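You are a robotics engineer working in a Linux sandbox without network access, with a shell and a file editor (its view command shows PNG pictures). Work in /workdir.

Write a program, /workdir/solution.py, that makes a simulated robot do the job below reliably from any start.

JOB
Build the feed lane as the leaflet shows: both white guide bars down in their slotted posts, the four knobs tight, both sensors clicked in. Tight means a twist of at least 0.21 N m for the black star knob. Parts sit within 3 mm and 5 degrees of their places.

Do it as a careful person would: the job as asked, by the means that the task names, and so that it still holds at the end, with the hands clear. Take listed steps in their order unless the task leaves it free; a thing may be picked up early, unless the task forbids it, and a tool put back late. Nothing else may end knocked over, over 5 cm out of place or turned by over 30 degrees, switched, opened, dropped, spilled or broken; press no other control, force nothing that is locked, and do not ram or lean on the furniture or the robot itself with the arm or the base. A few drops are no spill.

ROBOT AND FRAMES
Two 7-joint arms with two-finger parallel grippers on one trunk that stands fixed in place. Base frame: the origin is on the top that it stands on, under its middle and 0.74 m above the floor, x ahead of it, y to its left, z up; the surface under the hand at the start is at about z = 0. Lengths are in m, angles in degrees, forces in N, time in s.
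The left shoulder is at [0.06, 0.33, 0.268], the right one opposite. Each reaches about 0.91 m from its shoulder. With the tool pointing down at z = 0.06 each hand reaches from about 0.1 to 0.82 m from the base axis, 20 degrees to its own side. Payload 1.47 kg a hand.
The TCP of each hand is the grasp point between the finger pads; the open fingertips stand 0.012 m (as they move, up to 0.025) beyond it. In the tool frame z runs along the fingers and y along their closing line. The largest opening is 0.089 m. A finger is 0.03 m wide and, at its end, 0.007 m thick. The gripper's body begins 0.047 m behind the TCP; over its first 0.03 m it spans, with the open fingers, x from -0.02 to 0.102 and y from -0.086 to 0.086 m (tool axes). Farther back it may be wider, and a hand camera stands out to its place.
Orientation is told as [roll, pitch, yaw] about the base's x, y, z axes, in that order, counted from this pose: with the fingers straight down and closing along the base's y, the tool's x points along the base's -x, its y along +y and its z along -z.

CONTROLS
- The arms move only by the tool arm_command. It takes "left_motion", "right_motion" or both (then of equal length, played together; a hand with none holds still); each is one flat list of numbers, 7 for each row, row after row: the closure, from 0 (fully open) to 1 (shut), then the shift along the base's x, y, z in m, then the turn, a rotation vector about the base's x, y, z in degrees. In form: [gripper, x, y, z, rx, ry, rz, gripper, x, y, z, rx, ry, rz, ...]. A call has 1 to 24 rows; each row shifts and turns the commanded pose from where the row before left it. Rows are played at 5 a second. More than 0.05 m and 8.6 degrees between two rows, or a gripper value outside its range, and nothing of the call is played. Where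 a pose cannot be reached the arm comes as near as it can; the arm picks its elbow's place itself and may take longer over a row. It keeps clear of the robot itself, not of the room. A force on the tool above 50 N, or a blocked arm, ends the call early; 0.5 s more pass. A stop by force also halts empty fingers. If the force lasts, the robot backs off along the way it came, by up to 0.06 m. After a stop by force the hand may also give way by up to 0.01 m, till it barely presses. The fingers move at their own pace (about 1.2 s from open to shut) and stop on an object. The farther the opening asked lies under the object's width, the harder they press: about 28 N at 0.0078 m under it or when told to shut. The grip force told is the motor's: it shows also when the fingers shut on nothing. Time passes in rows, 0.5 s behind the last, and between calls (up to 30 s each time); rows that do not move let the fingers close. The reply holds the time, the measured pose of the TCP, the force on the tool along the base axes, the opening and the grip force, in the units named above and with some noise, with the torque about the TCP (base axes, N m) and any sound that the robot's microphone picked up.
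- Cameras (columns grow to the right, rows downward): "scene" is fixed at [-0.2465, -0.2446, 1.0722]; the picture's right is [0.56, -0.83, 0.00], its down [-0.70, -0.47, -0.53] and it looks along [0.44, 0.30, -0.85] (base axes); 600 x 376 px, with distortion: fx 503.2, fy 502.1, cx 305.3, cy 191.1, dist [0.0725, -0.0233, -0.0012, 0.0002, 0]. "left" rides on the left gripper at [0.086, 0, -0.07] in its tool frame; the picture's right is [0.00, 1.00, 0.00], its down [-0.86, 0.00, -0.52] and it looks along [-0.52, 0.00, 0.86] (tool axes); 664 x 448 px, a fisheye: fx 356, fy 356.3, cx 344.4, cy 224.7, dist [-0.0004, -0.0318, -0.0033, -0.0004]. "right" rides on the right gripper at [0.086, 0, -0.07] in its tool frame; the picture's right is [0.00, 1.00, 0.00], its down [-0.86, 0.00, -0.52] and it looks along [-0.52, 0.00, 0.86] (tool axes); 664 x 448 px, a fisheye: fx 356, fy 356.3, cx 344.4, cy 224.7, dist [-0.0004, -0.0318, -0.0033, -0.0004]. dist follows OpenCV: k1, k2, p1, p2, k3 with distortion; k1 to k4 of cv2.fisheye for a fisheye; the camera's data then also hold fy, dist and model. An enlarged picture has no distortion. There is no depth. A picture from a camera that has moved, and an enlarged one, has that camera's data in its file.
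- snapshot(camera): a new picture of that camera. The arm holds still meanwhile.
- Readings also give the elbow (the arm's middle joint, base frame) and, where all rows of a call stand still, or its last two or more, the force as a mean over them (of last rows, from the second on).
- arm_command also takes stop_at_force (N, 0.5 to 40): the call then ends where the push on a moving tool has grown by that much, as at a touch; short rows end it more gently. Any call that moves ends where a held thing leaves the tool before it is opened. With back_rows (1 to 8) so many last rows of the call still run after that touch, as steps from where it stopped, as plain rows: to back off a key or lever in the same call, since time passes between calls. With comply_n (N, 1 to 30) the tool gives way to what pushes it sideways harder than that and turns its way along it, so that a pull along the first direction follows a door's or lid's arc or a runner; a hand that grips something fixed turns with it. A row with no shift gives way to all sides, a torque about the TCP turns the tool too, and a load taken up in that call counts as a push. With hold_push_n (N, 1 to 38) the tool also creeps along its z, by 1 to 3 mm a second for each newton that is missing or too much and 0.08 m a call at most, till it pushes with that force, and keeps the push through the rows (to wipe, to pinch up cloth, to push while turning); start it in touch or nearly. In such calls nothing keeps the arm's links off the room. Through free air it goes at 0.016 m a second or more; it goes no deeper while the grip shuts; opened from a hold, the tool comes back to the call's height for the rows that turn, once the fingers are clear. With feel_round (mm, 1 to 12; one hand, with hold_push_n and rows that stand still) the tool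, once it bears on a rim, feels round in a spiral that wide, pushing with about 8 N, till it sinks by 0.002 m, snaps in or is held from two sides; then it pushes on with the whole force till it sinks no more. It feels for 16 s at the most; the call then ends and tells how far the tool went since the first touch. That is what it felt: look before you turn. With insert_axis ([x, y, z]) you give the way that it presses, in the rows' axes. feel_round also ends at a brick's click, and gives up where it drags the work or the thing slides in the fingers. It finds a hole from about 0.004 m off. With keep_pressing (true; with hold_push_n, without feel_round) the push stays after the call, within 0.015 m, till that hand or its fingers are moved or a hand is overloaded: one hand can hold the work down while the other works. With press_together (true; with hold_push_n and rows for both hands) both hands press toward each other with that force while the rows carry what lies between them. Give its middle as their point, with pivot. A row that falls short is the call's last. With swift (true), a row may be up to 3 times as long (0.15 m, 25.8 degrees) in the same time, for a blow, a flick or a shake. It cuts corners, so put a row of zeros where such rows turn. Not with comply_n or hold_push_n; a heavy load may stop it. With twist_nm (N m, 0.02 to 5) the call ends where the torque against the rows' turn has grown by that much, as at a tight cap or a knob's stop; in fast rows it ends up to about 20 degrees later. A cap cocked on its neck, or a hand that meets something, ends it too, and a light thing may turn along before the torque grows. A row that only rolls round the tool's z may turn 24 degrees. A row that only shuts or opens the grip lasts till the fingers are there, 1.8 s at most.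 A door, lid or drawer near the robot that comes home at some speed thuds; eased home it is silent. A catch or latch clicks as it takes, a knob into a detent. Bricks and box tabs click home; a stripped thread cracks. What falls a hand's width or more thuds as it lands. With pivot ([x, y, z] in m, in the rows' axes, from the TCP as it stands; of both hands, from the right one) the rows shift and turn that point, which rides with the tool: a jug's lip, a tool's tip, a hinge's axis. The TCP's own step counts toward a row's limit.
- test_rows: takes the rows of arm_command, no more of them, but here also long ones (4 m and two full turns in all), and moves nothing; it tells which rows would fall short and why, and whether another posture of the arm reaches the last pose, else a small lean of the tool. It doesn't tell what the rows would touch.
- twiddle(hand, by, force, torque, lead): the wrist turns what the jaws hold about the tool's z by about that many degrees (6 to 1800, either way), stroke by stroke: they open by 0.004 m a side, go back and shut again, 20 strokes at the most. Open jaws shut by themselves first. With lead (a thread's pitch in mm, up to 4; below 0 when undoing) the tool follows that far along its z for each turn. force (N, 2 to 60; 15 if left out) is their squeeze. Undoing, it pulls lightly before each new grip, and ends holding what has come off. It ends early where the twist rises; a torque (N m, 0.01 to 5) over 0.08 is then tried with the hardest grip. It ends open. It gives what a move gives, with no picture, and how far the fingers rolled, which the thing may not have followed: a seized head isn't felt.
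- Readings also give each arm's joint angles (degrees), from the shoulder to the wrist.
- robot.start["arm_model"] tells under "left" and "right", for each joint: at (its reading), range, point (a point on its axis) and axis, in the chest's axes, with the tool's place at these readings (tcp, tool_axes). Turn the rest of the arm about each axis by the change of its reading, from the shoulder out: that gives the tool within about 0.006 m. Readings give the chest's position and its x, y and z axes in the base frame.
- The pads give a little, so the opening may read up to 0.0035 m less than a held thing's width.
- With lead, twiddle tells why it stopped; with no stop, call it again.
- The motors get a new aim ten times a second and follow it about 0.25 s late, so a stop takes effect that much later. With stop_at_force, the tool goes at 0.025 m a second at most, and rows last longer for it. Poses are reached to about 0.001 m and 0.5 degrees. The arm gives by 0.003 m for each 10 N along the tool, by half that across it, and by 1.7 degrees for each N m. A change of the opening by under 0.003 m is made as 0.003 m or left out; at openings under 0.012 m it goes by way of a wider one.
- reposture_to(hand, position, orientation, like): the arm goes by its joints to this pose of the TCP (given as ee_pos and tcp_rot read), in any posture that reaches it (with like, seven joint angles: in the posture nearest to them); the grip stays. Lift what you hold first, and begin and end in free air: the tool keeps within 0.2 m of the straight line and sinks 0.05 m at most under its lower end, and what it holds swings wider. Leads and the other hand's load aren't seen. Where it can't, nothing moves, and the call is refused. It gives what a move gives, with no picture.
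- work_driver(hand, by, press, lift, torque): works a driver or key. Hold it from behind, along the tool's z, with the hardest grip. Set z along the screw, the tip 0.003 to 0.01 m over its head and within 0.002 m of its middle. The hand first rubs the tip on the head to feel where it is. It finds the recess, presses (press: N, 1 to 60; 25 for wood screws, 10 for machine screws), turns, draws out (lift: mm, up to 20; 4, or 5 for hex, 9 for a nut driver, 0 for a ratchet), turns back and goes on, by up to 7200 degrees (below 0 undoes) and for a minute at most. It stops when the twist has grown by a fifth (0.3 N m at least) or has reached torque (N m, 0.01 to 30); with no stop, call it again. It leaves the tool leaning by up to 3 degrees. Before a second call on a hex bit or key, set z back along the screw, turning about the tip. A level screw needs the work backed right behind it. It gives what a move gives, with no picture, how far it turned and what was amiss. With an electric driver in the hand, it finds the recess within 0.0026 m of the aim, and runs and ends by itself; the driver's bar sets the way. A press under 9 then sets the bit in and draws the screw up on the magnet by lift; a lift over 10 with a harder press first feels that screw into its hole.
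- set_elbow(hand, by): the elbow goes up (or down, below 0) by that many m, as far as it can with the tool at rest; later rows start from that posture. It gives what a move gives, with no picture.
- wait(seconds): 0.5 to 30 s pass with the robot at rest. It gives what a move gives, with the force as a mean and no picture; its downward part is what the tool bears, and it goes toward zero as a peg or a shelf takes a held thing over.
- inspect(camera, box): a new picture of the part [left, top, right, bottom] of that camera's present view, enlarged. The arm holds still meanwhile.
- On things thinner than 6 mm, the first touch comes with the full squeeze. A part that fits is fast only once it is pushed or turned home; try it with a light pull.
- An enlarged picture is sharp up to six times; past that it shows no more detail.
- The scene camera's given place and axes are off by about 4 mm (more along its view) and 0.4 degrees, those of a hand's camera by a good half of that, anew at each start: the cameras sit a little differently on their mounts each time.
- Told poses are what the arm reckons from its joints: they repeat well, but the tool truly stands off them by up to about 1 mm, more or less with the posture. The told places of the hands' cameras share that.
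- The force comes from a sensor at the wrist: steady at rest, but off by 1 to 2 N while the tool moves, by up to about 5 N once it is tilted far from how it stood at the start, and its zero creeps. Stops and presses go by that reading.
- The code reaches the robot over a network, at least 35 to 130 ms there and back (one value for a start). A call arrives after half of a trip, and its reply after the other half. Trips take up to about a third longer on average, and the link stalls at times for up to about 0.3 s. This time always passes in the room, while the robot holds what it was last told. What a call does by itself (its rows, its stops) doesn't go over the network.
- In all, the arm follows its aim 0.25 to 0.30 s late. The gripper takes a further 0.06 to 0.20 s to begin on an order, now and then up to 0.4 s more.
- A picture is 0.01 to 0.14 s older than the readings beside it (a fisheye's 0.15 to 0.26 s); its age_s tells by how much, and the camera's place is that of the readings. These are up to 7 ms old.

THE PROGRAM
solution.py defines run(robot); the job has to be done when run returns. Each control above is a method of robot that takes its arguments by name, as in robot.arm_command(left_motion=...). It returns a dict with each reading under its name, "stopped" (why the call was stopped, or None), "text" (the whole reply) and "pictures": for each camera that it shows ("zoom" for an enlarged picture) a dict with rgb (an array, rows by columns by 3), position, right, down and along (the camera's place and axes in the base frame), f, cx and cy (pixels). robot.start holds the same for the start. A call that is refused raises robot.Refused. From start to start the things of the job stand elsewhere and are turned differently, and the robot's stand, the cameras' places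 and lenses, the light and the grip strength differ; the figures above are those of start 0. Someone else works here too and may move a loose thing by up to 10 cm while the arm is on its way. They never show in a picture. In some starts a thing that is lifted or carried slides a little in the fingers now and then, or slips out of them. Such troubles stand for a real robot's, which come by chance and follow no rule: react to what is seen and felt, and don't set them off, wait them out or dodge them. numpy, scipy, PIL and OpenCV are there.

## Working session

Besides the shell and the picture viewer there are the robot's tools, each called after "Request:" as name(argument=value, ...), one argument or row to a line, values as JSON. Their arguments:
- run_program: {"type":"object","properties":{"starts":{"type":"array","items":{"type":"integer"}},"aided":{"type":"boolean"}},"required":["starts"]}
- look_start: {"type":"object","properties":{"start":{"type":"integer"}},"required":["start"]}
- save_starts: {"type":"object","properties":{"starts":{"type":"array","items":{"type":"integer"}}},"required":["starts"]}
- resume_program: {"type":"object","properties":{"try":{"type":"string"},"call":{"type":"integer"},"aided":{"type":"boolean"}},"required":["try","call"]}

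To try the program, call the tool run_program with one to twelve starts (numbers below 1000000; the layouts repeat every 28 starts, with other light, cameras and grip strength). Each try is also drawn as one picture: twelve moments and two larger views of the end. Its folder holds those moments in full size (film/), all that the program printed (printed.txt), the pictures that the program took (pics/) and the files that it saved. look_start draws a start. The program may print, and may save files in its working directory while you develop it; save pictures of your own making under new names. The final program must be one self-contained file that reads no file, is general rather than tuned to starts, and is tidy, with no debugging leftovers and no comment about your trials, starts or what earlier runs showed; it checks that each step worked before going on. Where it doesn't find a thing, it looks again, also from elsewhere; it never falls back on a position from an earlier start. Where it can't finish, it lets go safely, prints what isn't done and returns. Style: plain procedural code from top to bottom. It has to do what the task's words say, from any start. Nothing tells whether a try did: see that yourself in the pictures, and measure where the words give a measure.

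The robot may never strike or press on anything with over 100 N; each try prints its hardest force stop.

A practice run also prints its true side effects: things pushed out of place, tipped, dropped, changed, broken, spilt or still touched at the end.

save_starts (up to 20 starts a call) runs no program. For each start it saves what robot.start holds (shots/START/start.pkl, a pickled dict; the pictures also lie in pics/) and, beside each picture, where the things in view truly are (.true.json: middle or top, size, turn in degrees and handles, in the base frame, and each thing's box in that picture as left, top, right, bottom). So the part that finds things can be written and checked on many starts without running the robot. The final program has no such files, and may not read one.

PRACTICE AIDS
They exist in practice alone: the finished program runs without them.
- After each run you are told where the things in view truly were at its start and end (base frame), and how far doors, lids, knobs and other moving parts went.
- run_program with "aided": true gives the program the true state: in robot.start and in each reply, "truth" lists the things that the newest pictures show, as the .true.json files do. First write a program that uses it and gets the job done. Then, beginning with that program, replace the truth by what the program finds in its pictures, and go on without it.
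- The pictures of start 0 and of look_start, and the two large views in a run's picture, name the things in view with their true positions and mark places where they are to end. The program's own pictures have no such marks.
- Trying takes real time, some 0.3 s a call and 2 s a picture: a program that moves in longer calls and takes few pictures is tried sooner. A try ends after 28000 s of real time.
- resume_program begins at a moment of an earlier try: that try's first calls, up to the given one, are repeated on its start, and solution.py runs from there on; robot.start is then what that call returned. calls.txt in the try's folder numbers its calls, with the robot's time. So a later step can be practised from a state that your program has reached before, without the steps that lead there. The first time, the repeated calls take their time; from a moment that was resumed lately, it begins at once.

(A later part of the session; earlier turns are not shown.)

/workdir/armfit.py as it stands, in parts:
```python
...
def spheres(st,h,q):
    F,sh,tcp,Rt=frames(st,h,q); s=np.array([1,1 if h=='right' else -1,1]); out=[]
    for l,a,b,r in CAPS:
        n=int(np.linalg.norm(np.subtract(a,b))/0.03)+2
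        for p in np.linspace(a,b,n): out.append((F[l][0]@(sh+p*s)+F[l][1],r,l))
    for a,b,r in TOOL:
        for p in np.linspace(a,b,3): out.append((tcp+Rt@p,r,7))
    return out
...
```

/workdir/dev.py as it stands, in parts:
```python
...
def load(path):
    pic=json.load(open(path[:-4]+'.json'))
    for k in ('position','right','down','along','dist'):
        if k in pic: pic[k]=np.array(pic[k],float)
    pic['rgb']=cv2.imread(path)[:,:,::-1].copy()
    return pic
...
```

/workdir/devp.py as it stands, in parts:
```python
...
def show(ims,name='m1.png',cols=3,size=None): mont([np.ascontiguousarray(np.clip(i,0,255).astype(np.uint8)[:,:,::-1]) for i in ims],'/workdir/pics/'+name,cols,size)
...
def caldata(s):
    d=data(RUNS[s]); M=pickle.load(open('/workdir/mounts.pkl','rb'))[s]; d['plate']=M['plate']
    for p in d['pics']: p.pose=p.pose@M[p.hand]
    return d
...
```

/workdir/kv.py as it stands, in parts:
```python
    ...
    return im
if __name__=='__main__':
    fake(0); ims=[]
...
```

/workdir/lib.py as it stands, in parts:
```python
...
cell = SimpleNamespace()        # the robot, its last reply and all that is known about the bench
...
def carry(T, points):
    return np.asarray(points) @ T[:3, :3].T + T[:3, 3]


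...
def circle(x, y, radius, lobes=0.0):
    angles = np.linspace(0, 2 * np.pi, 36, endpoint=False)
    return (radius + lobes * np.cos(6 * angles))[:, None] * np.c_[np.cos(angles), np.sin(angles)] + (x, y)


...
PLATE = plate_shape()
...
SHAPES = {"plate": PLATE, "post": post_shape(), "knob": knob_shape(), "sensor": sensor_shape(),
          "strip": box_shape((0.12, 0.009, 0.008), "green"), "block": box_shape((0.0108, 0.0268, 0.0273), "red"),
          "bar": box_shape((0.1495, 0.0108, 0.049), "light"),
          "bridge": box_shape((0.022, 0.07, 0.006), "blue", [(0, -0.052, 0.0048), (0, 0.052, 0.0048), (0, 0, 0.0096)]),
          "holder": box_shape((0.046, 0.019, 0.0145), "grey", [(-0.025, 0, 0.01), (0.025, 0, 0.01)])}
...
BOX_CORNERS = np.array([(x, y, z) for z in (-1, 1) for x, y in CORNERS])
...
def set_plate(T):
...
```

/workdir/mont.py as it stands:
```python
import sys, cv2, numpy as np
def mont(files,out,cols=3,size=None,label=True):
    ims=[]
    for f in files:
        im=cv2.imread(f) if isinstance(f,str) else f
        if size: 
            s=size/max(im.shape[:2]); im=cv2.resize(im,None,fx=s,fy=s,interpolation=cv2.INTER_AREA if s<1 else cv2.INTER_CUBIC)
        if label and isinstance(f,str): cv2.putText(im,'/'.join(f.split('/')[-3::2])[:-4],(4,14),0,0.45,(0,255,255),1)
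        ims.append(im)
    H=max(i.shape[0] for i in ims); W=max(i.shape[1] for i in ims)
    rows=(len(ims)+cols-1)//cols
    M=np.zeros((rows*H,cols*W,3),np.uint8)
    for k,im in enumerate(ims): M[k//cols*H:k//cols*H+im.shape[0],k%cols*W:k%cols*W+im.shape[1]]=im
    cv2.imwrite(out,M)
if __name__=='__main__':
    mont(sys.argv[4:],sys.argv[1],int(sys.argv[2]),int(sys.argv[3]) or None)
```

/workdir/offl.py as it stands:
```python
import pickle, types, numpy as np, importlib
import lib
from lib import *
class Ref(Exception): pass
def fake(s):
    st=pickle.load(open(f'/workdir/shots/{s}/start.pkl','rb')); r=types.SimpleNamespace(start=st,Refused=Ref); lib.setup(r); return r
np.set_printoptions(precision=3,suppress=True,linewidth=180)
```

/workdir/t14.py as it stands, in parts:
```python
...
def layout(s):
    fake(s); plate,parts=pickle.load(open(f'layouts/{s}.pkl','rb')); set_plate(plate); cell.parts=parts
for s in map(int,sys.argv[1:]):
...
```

```bash
cd /workdir; cat > t19.py <<'E'
# top-down maps of layouts
from devp import *
import sys
def layout(s):
    fake(s); plate,parts=pickle.load(open(f'layouts/{s}.pkl','rb')); set_plate(plate); cell.parts=parts
COL=dict(bar=(240,240,220),strip=(0,200,0),bridge=(60,100,255),block=(255,0,0),holder=(120,120,120),post=(190,190,190),sensor=(255,140,0),knob=(0,0,0))
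def px(p): p=np.atleast_2d(p); return np.c_[(0.85-p[:,1])*580,(0.62-p[:,0])*580]
def themap(title):
    im=np.full((440,990,3),(150,110,80),np.uint8)
    def poly(P,c): cv2.fillConvexPoly(im,cv2.convexHull(np.round(px(P)*16).astype(np.int32)),c,cv2.LINE_AA,4)
    poly(carry(cell.plate,BOX_CORNERS*PLATE.half),(60,60,60))
    for s in np.vstack([cell.mast[cell.mast[:,2]<0.13]]+[a.spheres[a.links==0] for a in cell.arms.values()]): cv2.circle(im,tuple(px(s[:3])[0].astype(int)),int(s[3]*580),(255,200,255),1)
    cv2.line(im,tuple(px([cell.leaflet[0,3]-0.14,cell.leaflet[1,3]-.222])[0].astype(int)),tuple(px([cell.leaflet[0,3]-0.14,cell.leaflet[1,3]+.222])[0].astype(int)),(255,255,255),2)
    for p in cell.parts:
        poly(carry(p.pose,BOX_CORNERS*SHAPES[p.kind].half),COL[p.kind])
        if p.kind=='sensor': cv2.circle(im,tuple(px(carry(p.pose,(0,0,.02)))[0].astype(int)),3,(255,0,0),-1)
    cv2.putText(im,title,(5,25),0,0.8,(255,255,0),2); return im
if __name__=='__main__':
    ims=[]
    for s in map(int,sys.argv[1:]):
        layout(s); ims.append(themap(str(s)))
    show(ims,'m1.png',2)
E
python3 t19.py 0 6 7 12 13 3; python3 - <<'E'
import sys; sys.path.insert(0,'/workdir')
from devp import *
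for s in (7,13,3,5):
    d=caldata(s); print(s,[t for t in d['truth'] if 'sensor' in t['name']],[(i,p.tag) for i,p in enumerate(d['pics']) if 'sensor' in p.tag])
E
```

```text
7 [{'name': 'orange sensor', 'centre': [0.041, -0.443, 0.013], 'size': [0.026, 0.026, 0.054], 'yaw': 113.0, 'tilt': 91, 'foot_top_z': [0.0, 0.026]}, {'name': 'orange sensor', 'centre': [0.188, -0.405, 0.013], 'size': [0.026, 0.026, 0.054], 'yaw': -147.0, 'tilt': 96, 'foot_top_z': [-0.005, 0.031]}] [(30, 'zoom sensor'), (31, 'zoom sensor')]
13 [{'name': 'orange sensor', 'centre': [0.17, -0.319, 0.013], 'size': [0.026, 0.026, 0.054], 'yaw': 136.0, 'tilt': 96, 'foot_top_z': [-0.007, 0.034]}, {'name': 'orange sensor', 'centre': [0.369, -0.554, 0.013], 'size': [0.026, 0.026, 0.054], 'yaw': 82.0, 'tilt': 91, 'foot_top_z': [0.0, 0.026]}] [(23, 'zoom sensor'), (26, 'zoom sensor')]
3 [{'name': 'orange sensor', 'centre': [0.417, 0.068, 0.013], 'size': [0.026, 0.026, 0.054], 'yaw': -12.0, 'tilt': 91, 'foot_top_z': [0.0, 0.026]}, {'name': 'orange sensor', 'centre': [0.332, -0.285, 0.013], 'size': [0.026, 0.026, 0.054], 'yaw': 136.0, 'tilt': 91, 'foot_top_z': [0.0, 0.026]}] [(19, 'zoom sensor'), (22, 'zoom sensor')]
5 [{'name': 'orange sensor', 'centre': [0.227, -0.479, 0.013], 'size': [0.026, 0.026, 0.054], 'yaw': -66.0, 'tilt': 91, 'foot_top_z': [0.0, 0.026]}, {'name': 'orange sensor', 'centre': [0.38, -0.306, 0.027], 'size': [0.026, 0.026, 0.054], 'yaw': 46.0, 'tilt': 0, 'foot_top_z': [0.0, 0.054]}] [(23, 'zoom sensor'), (24, 'zoom sensor')]
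```

View /workdir/pics/m1.png

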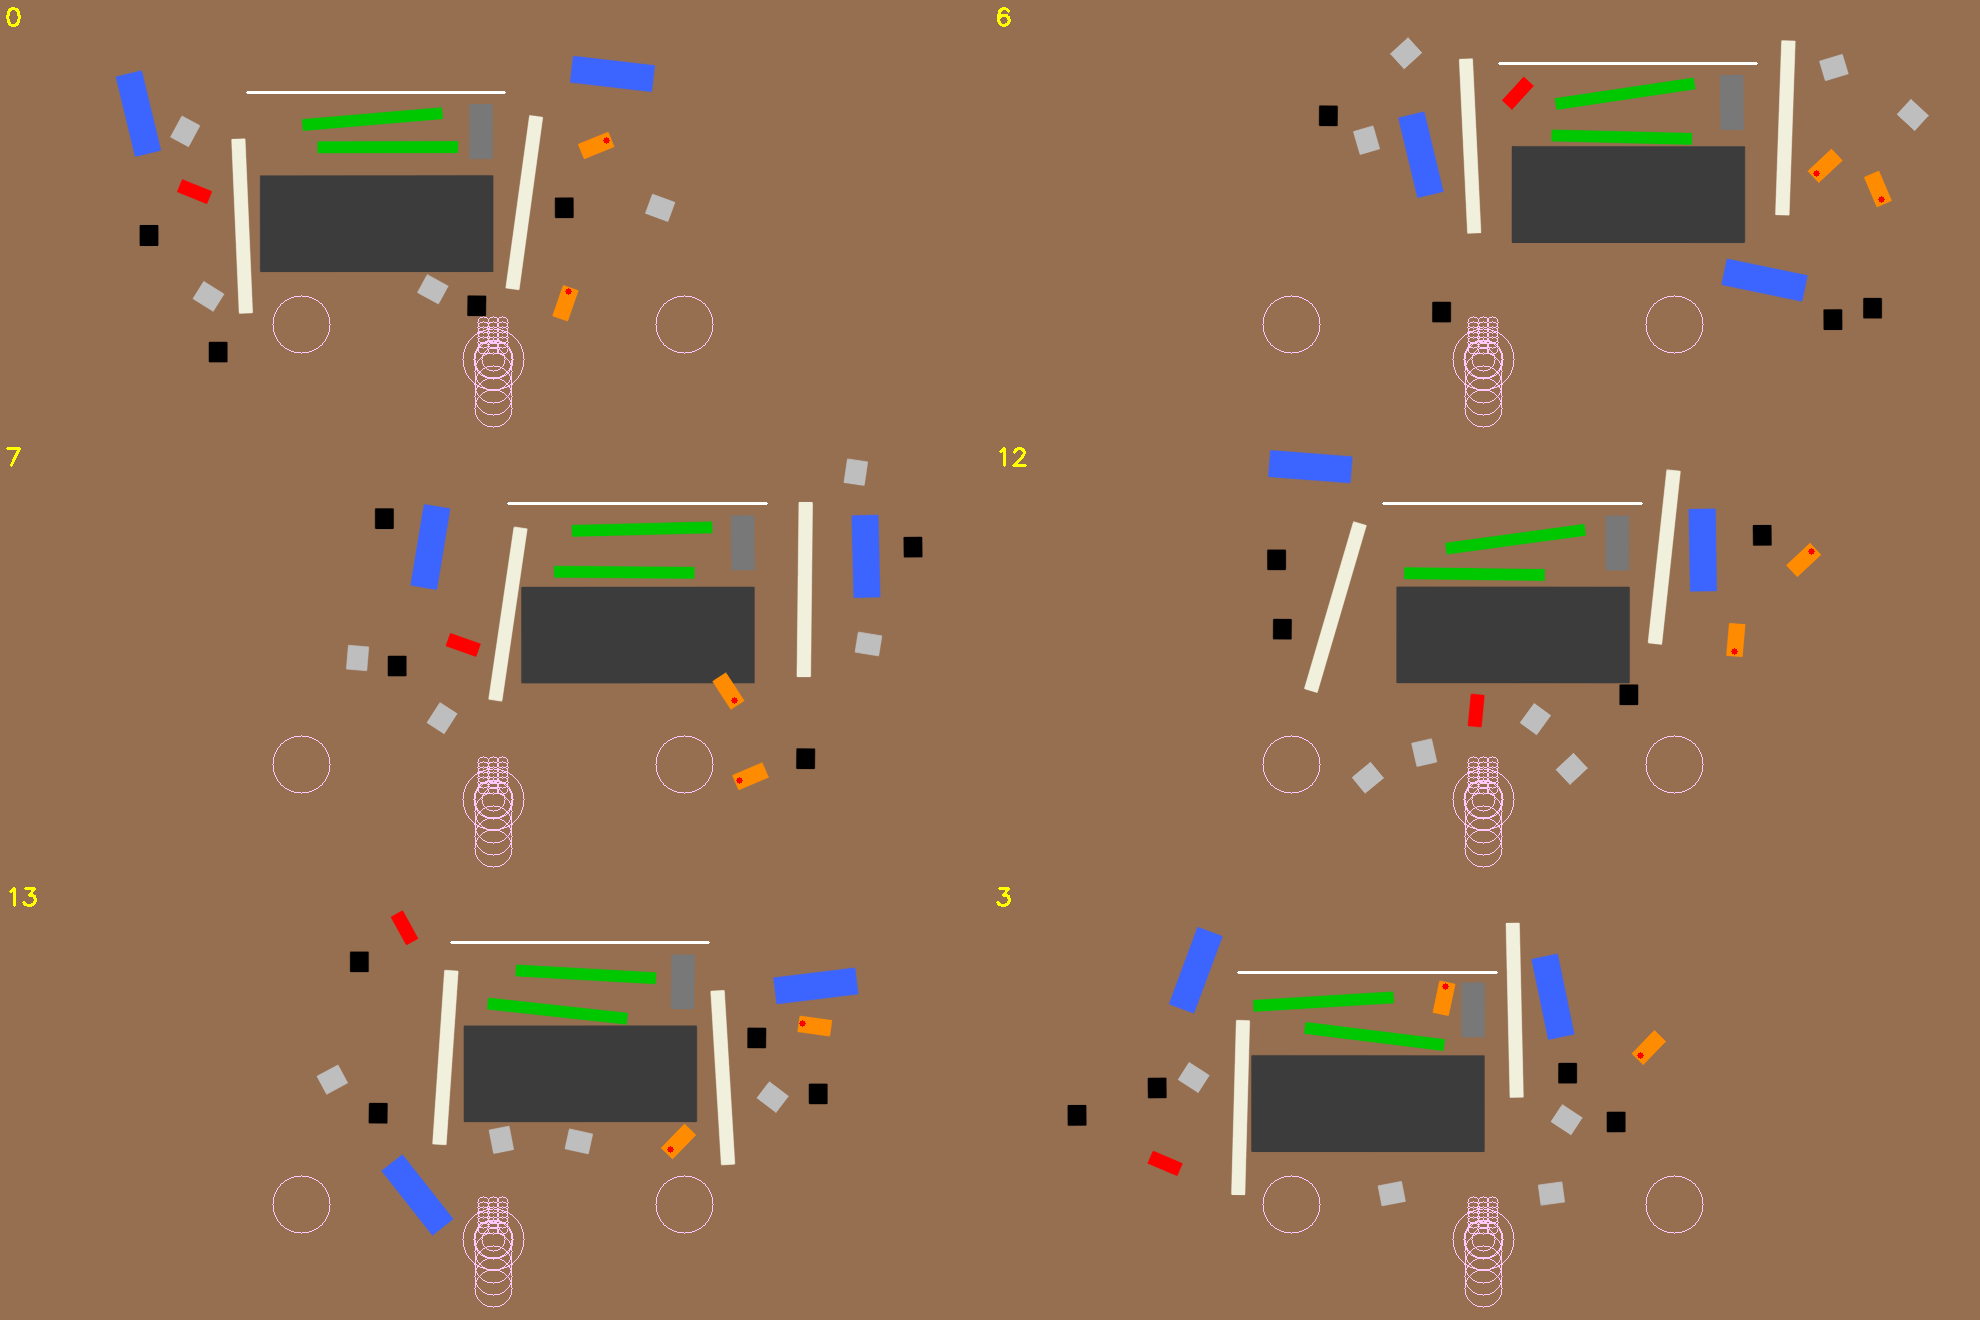

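```bash
cd /workdir; python3 - <<'E'
from devp import *
ims=[]
for s,ii in ((7,(30,31)),(13,(23,26)),(3,(19,22))):
    d=caldata(s)
    for i in ii: ims.append(cv2.resize(d['pics'][i].rgb,(440,440)))
show(ims,'m1.png',3)
E
```

```text
(no output)
```

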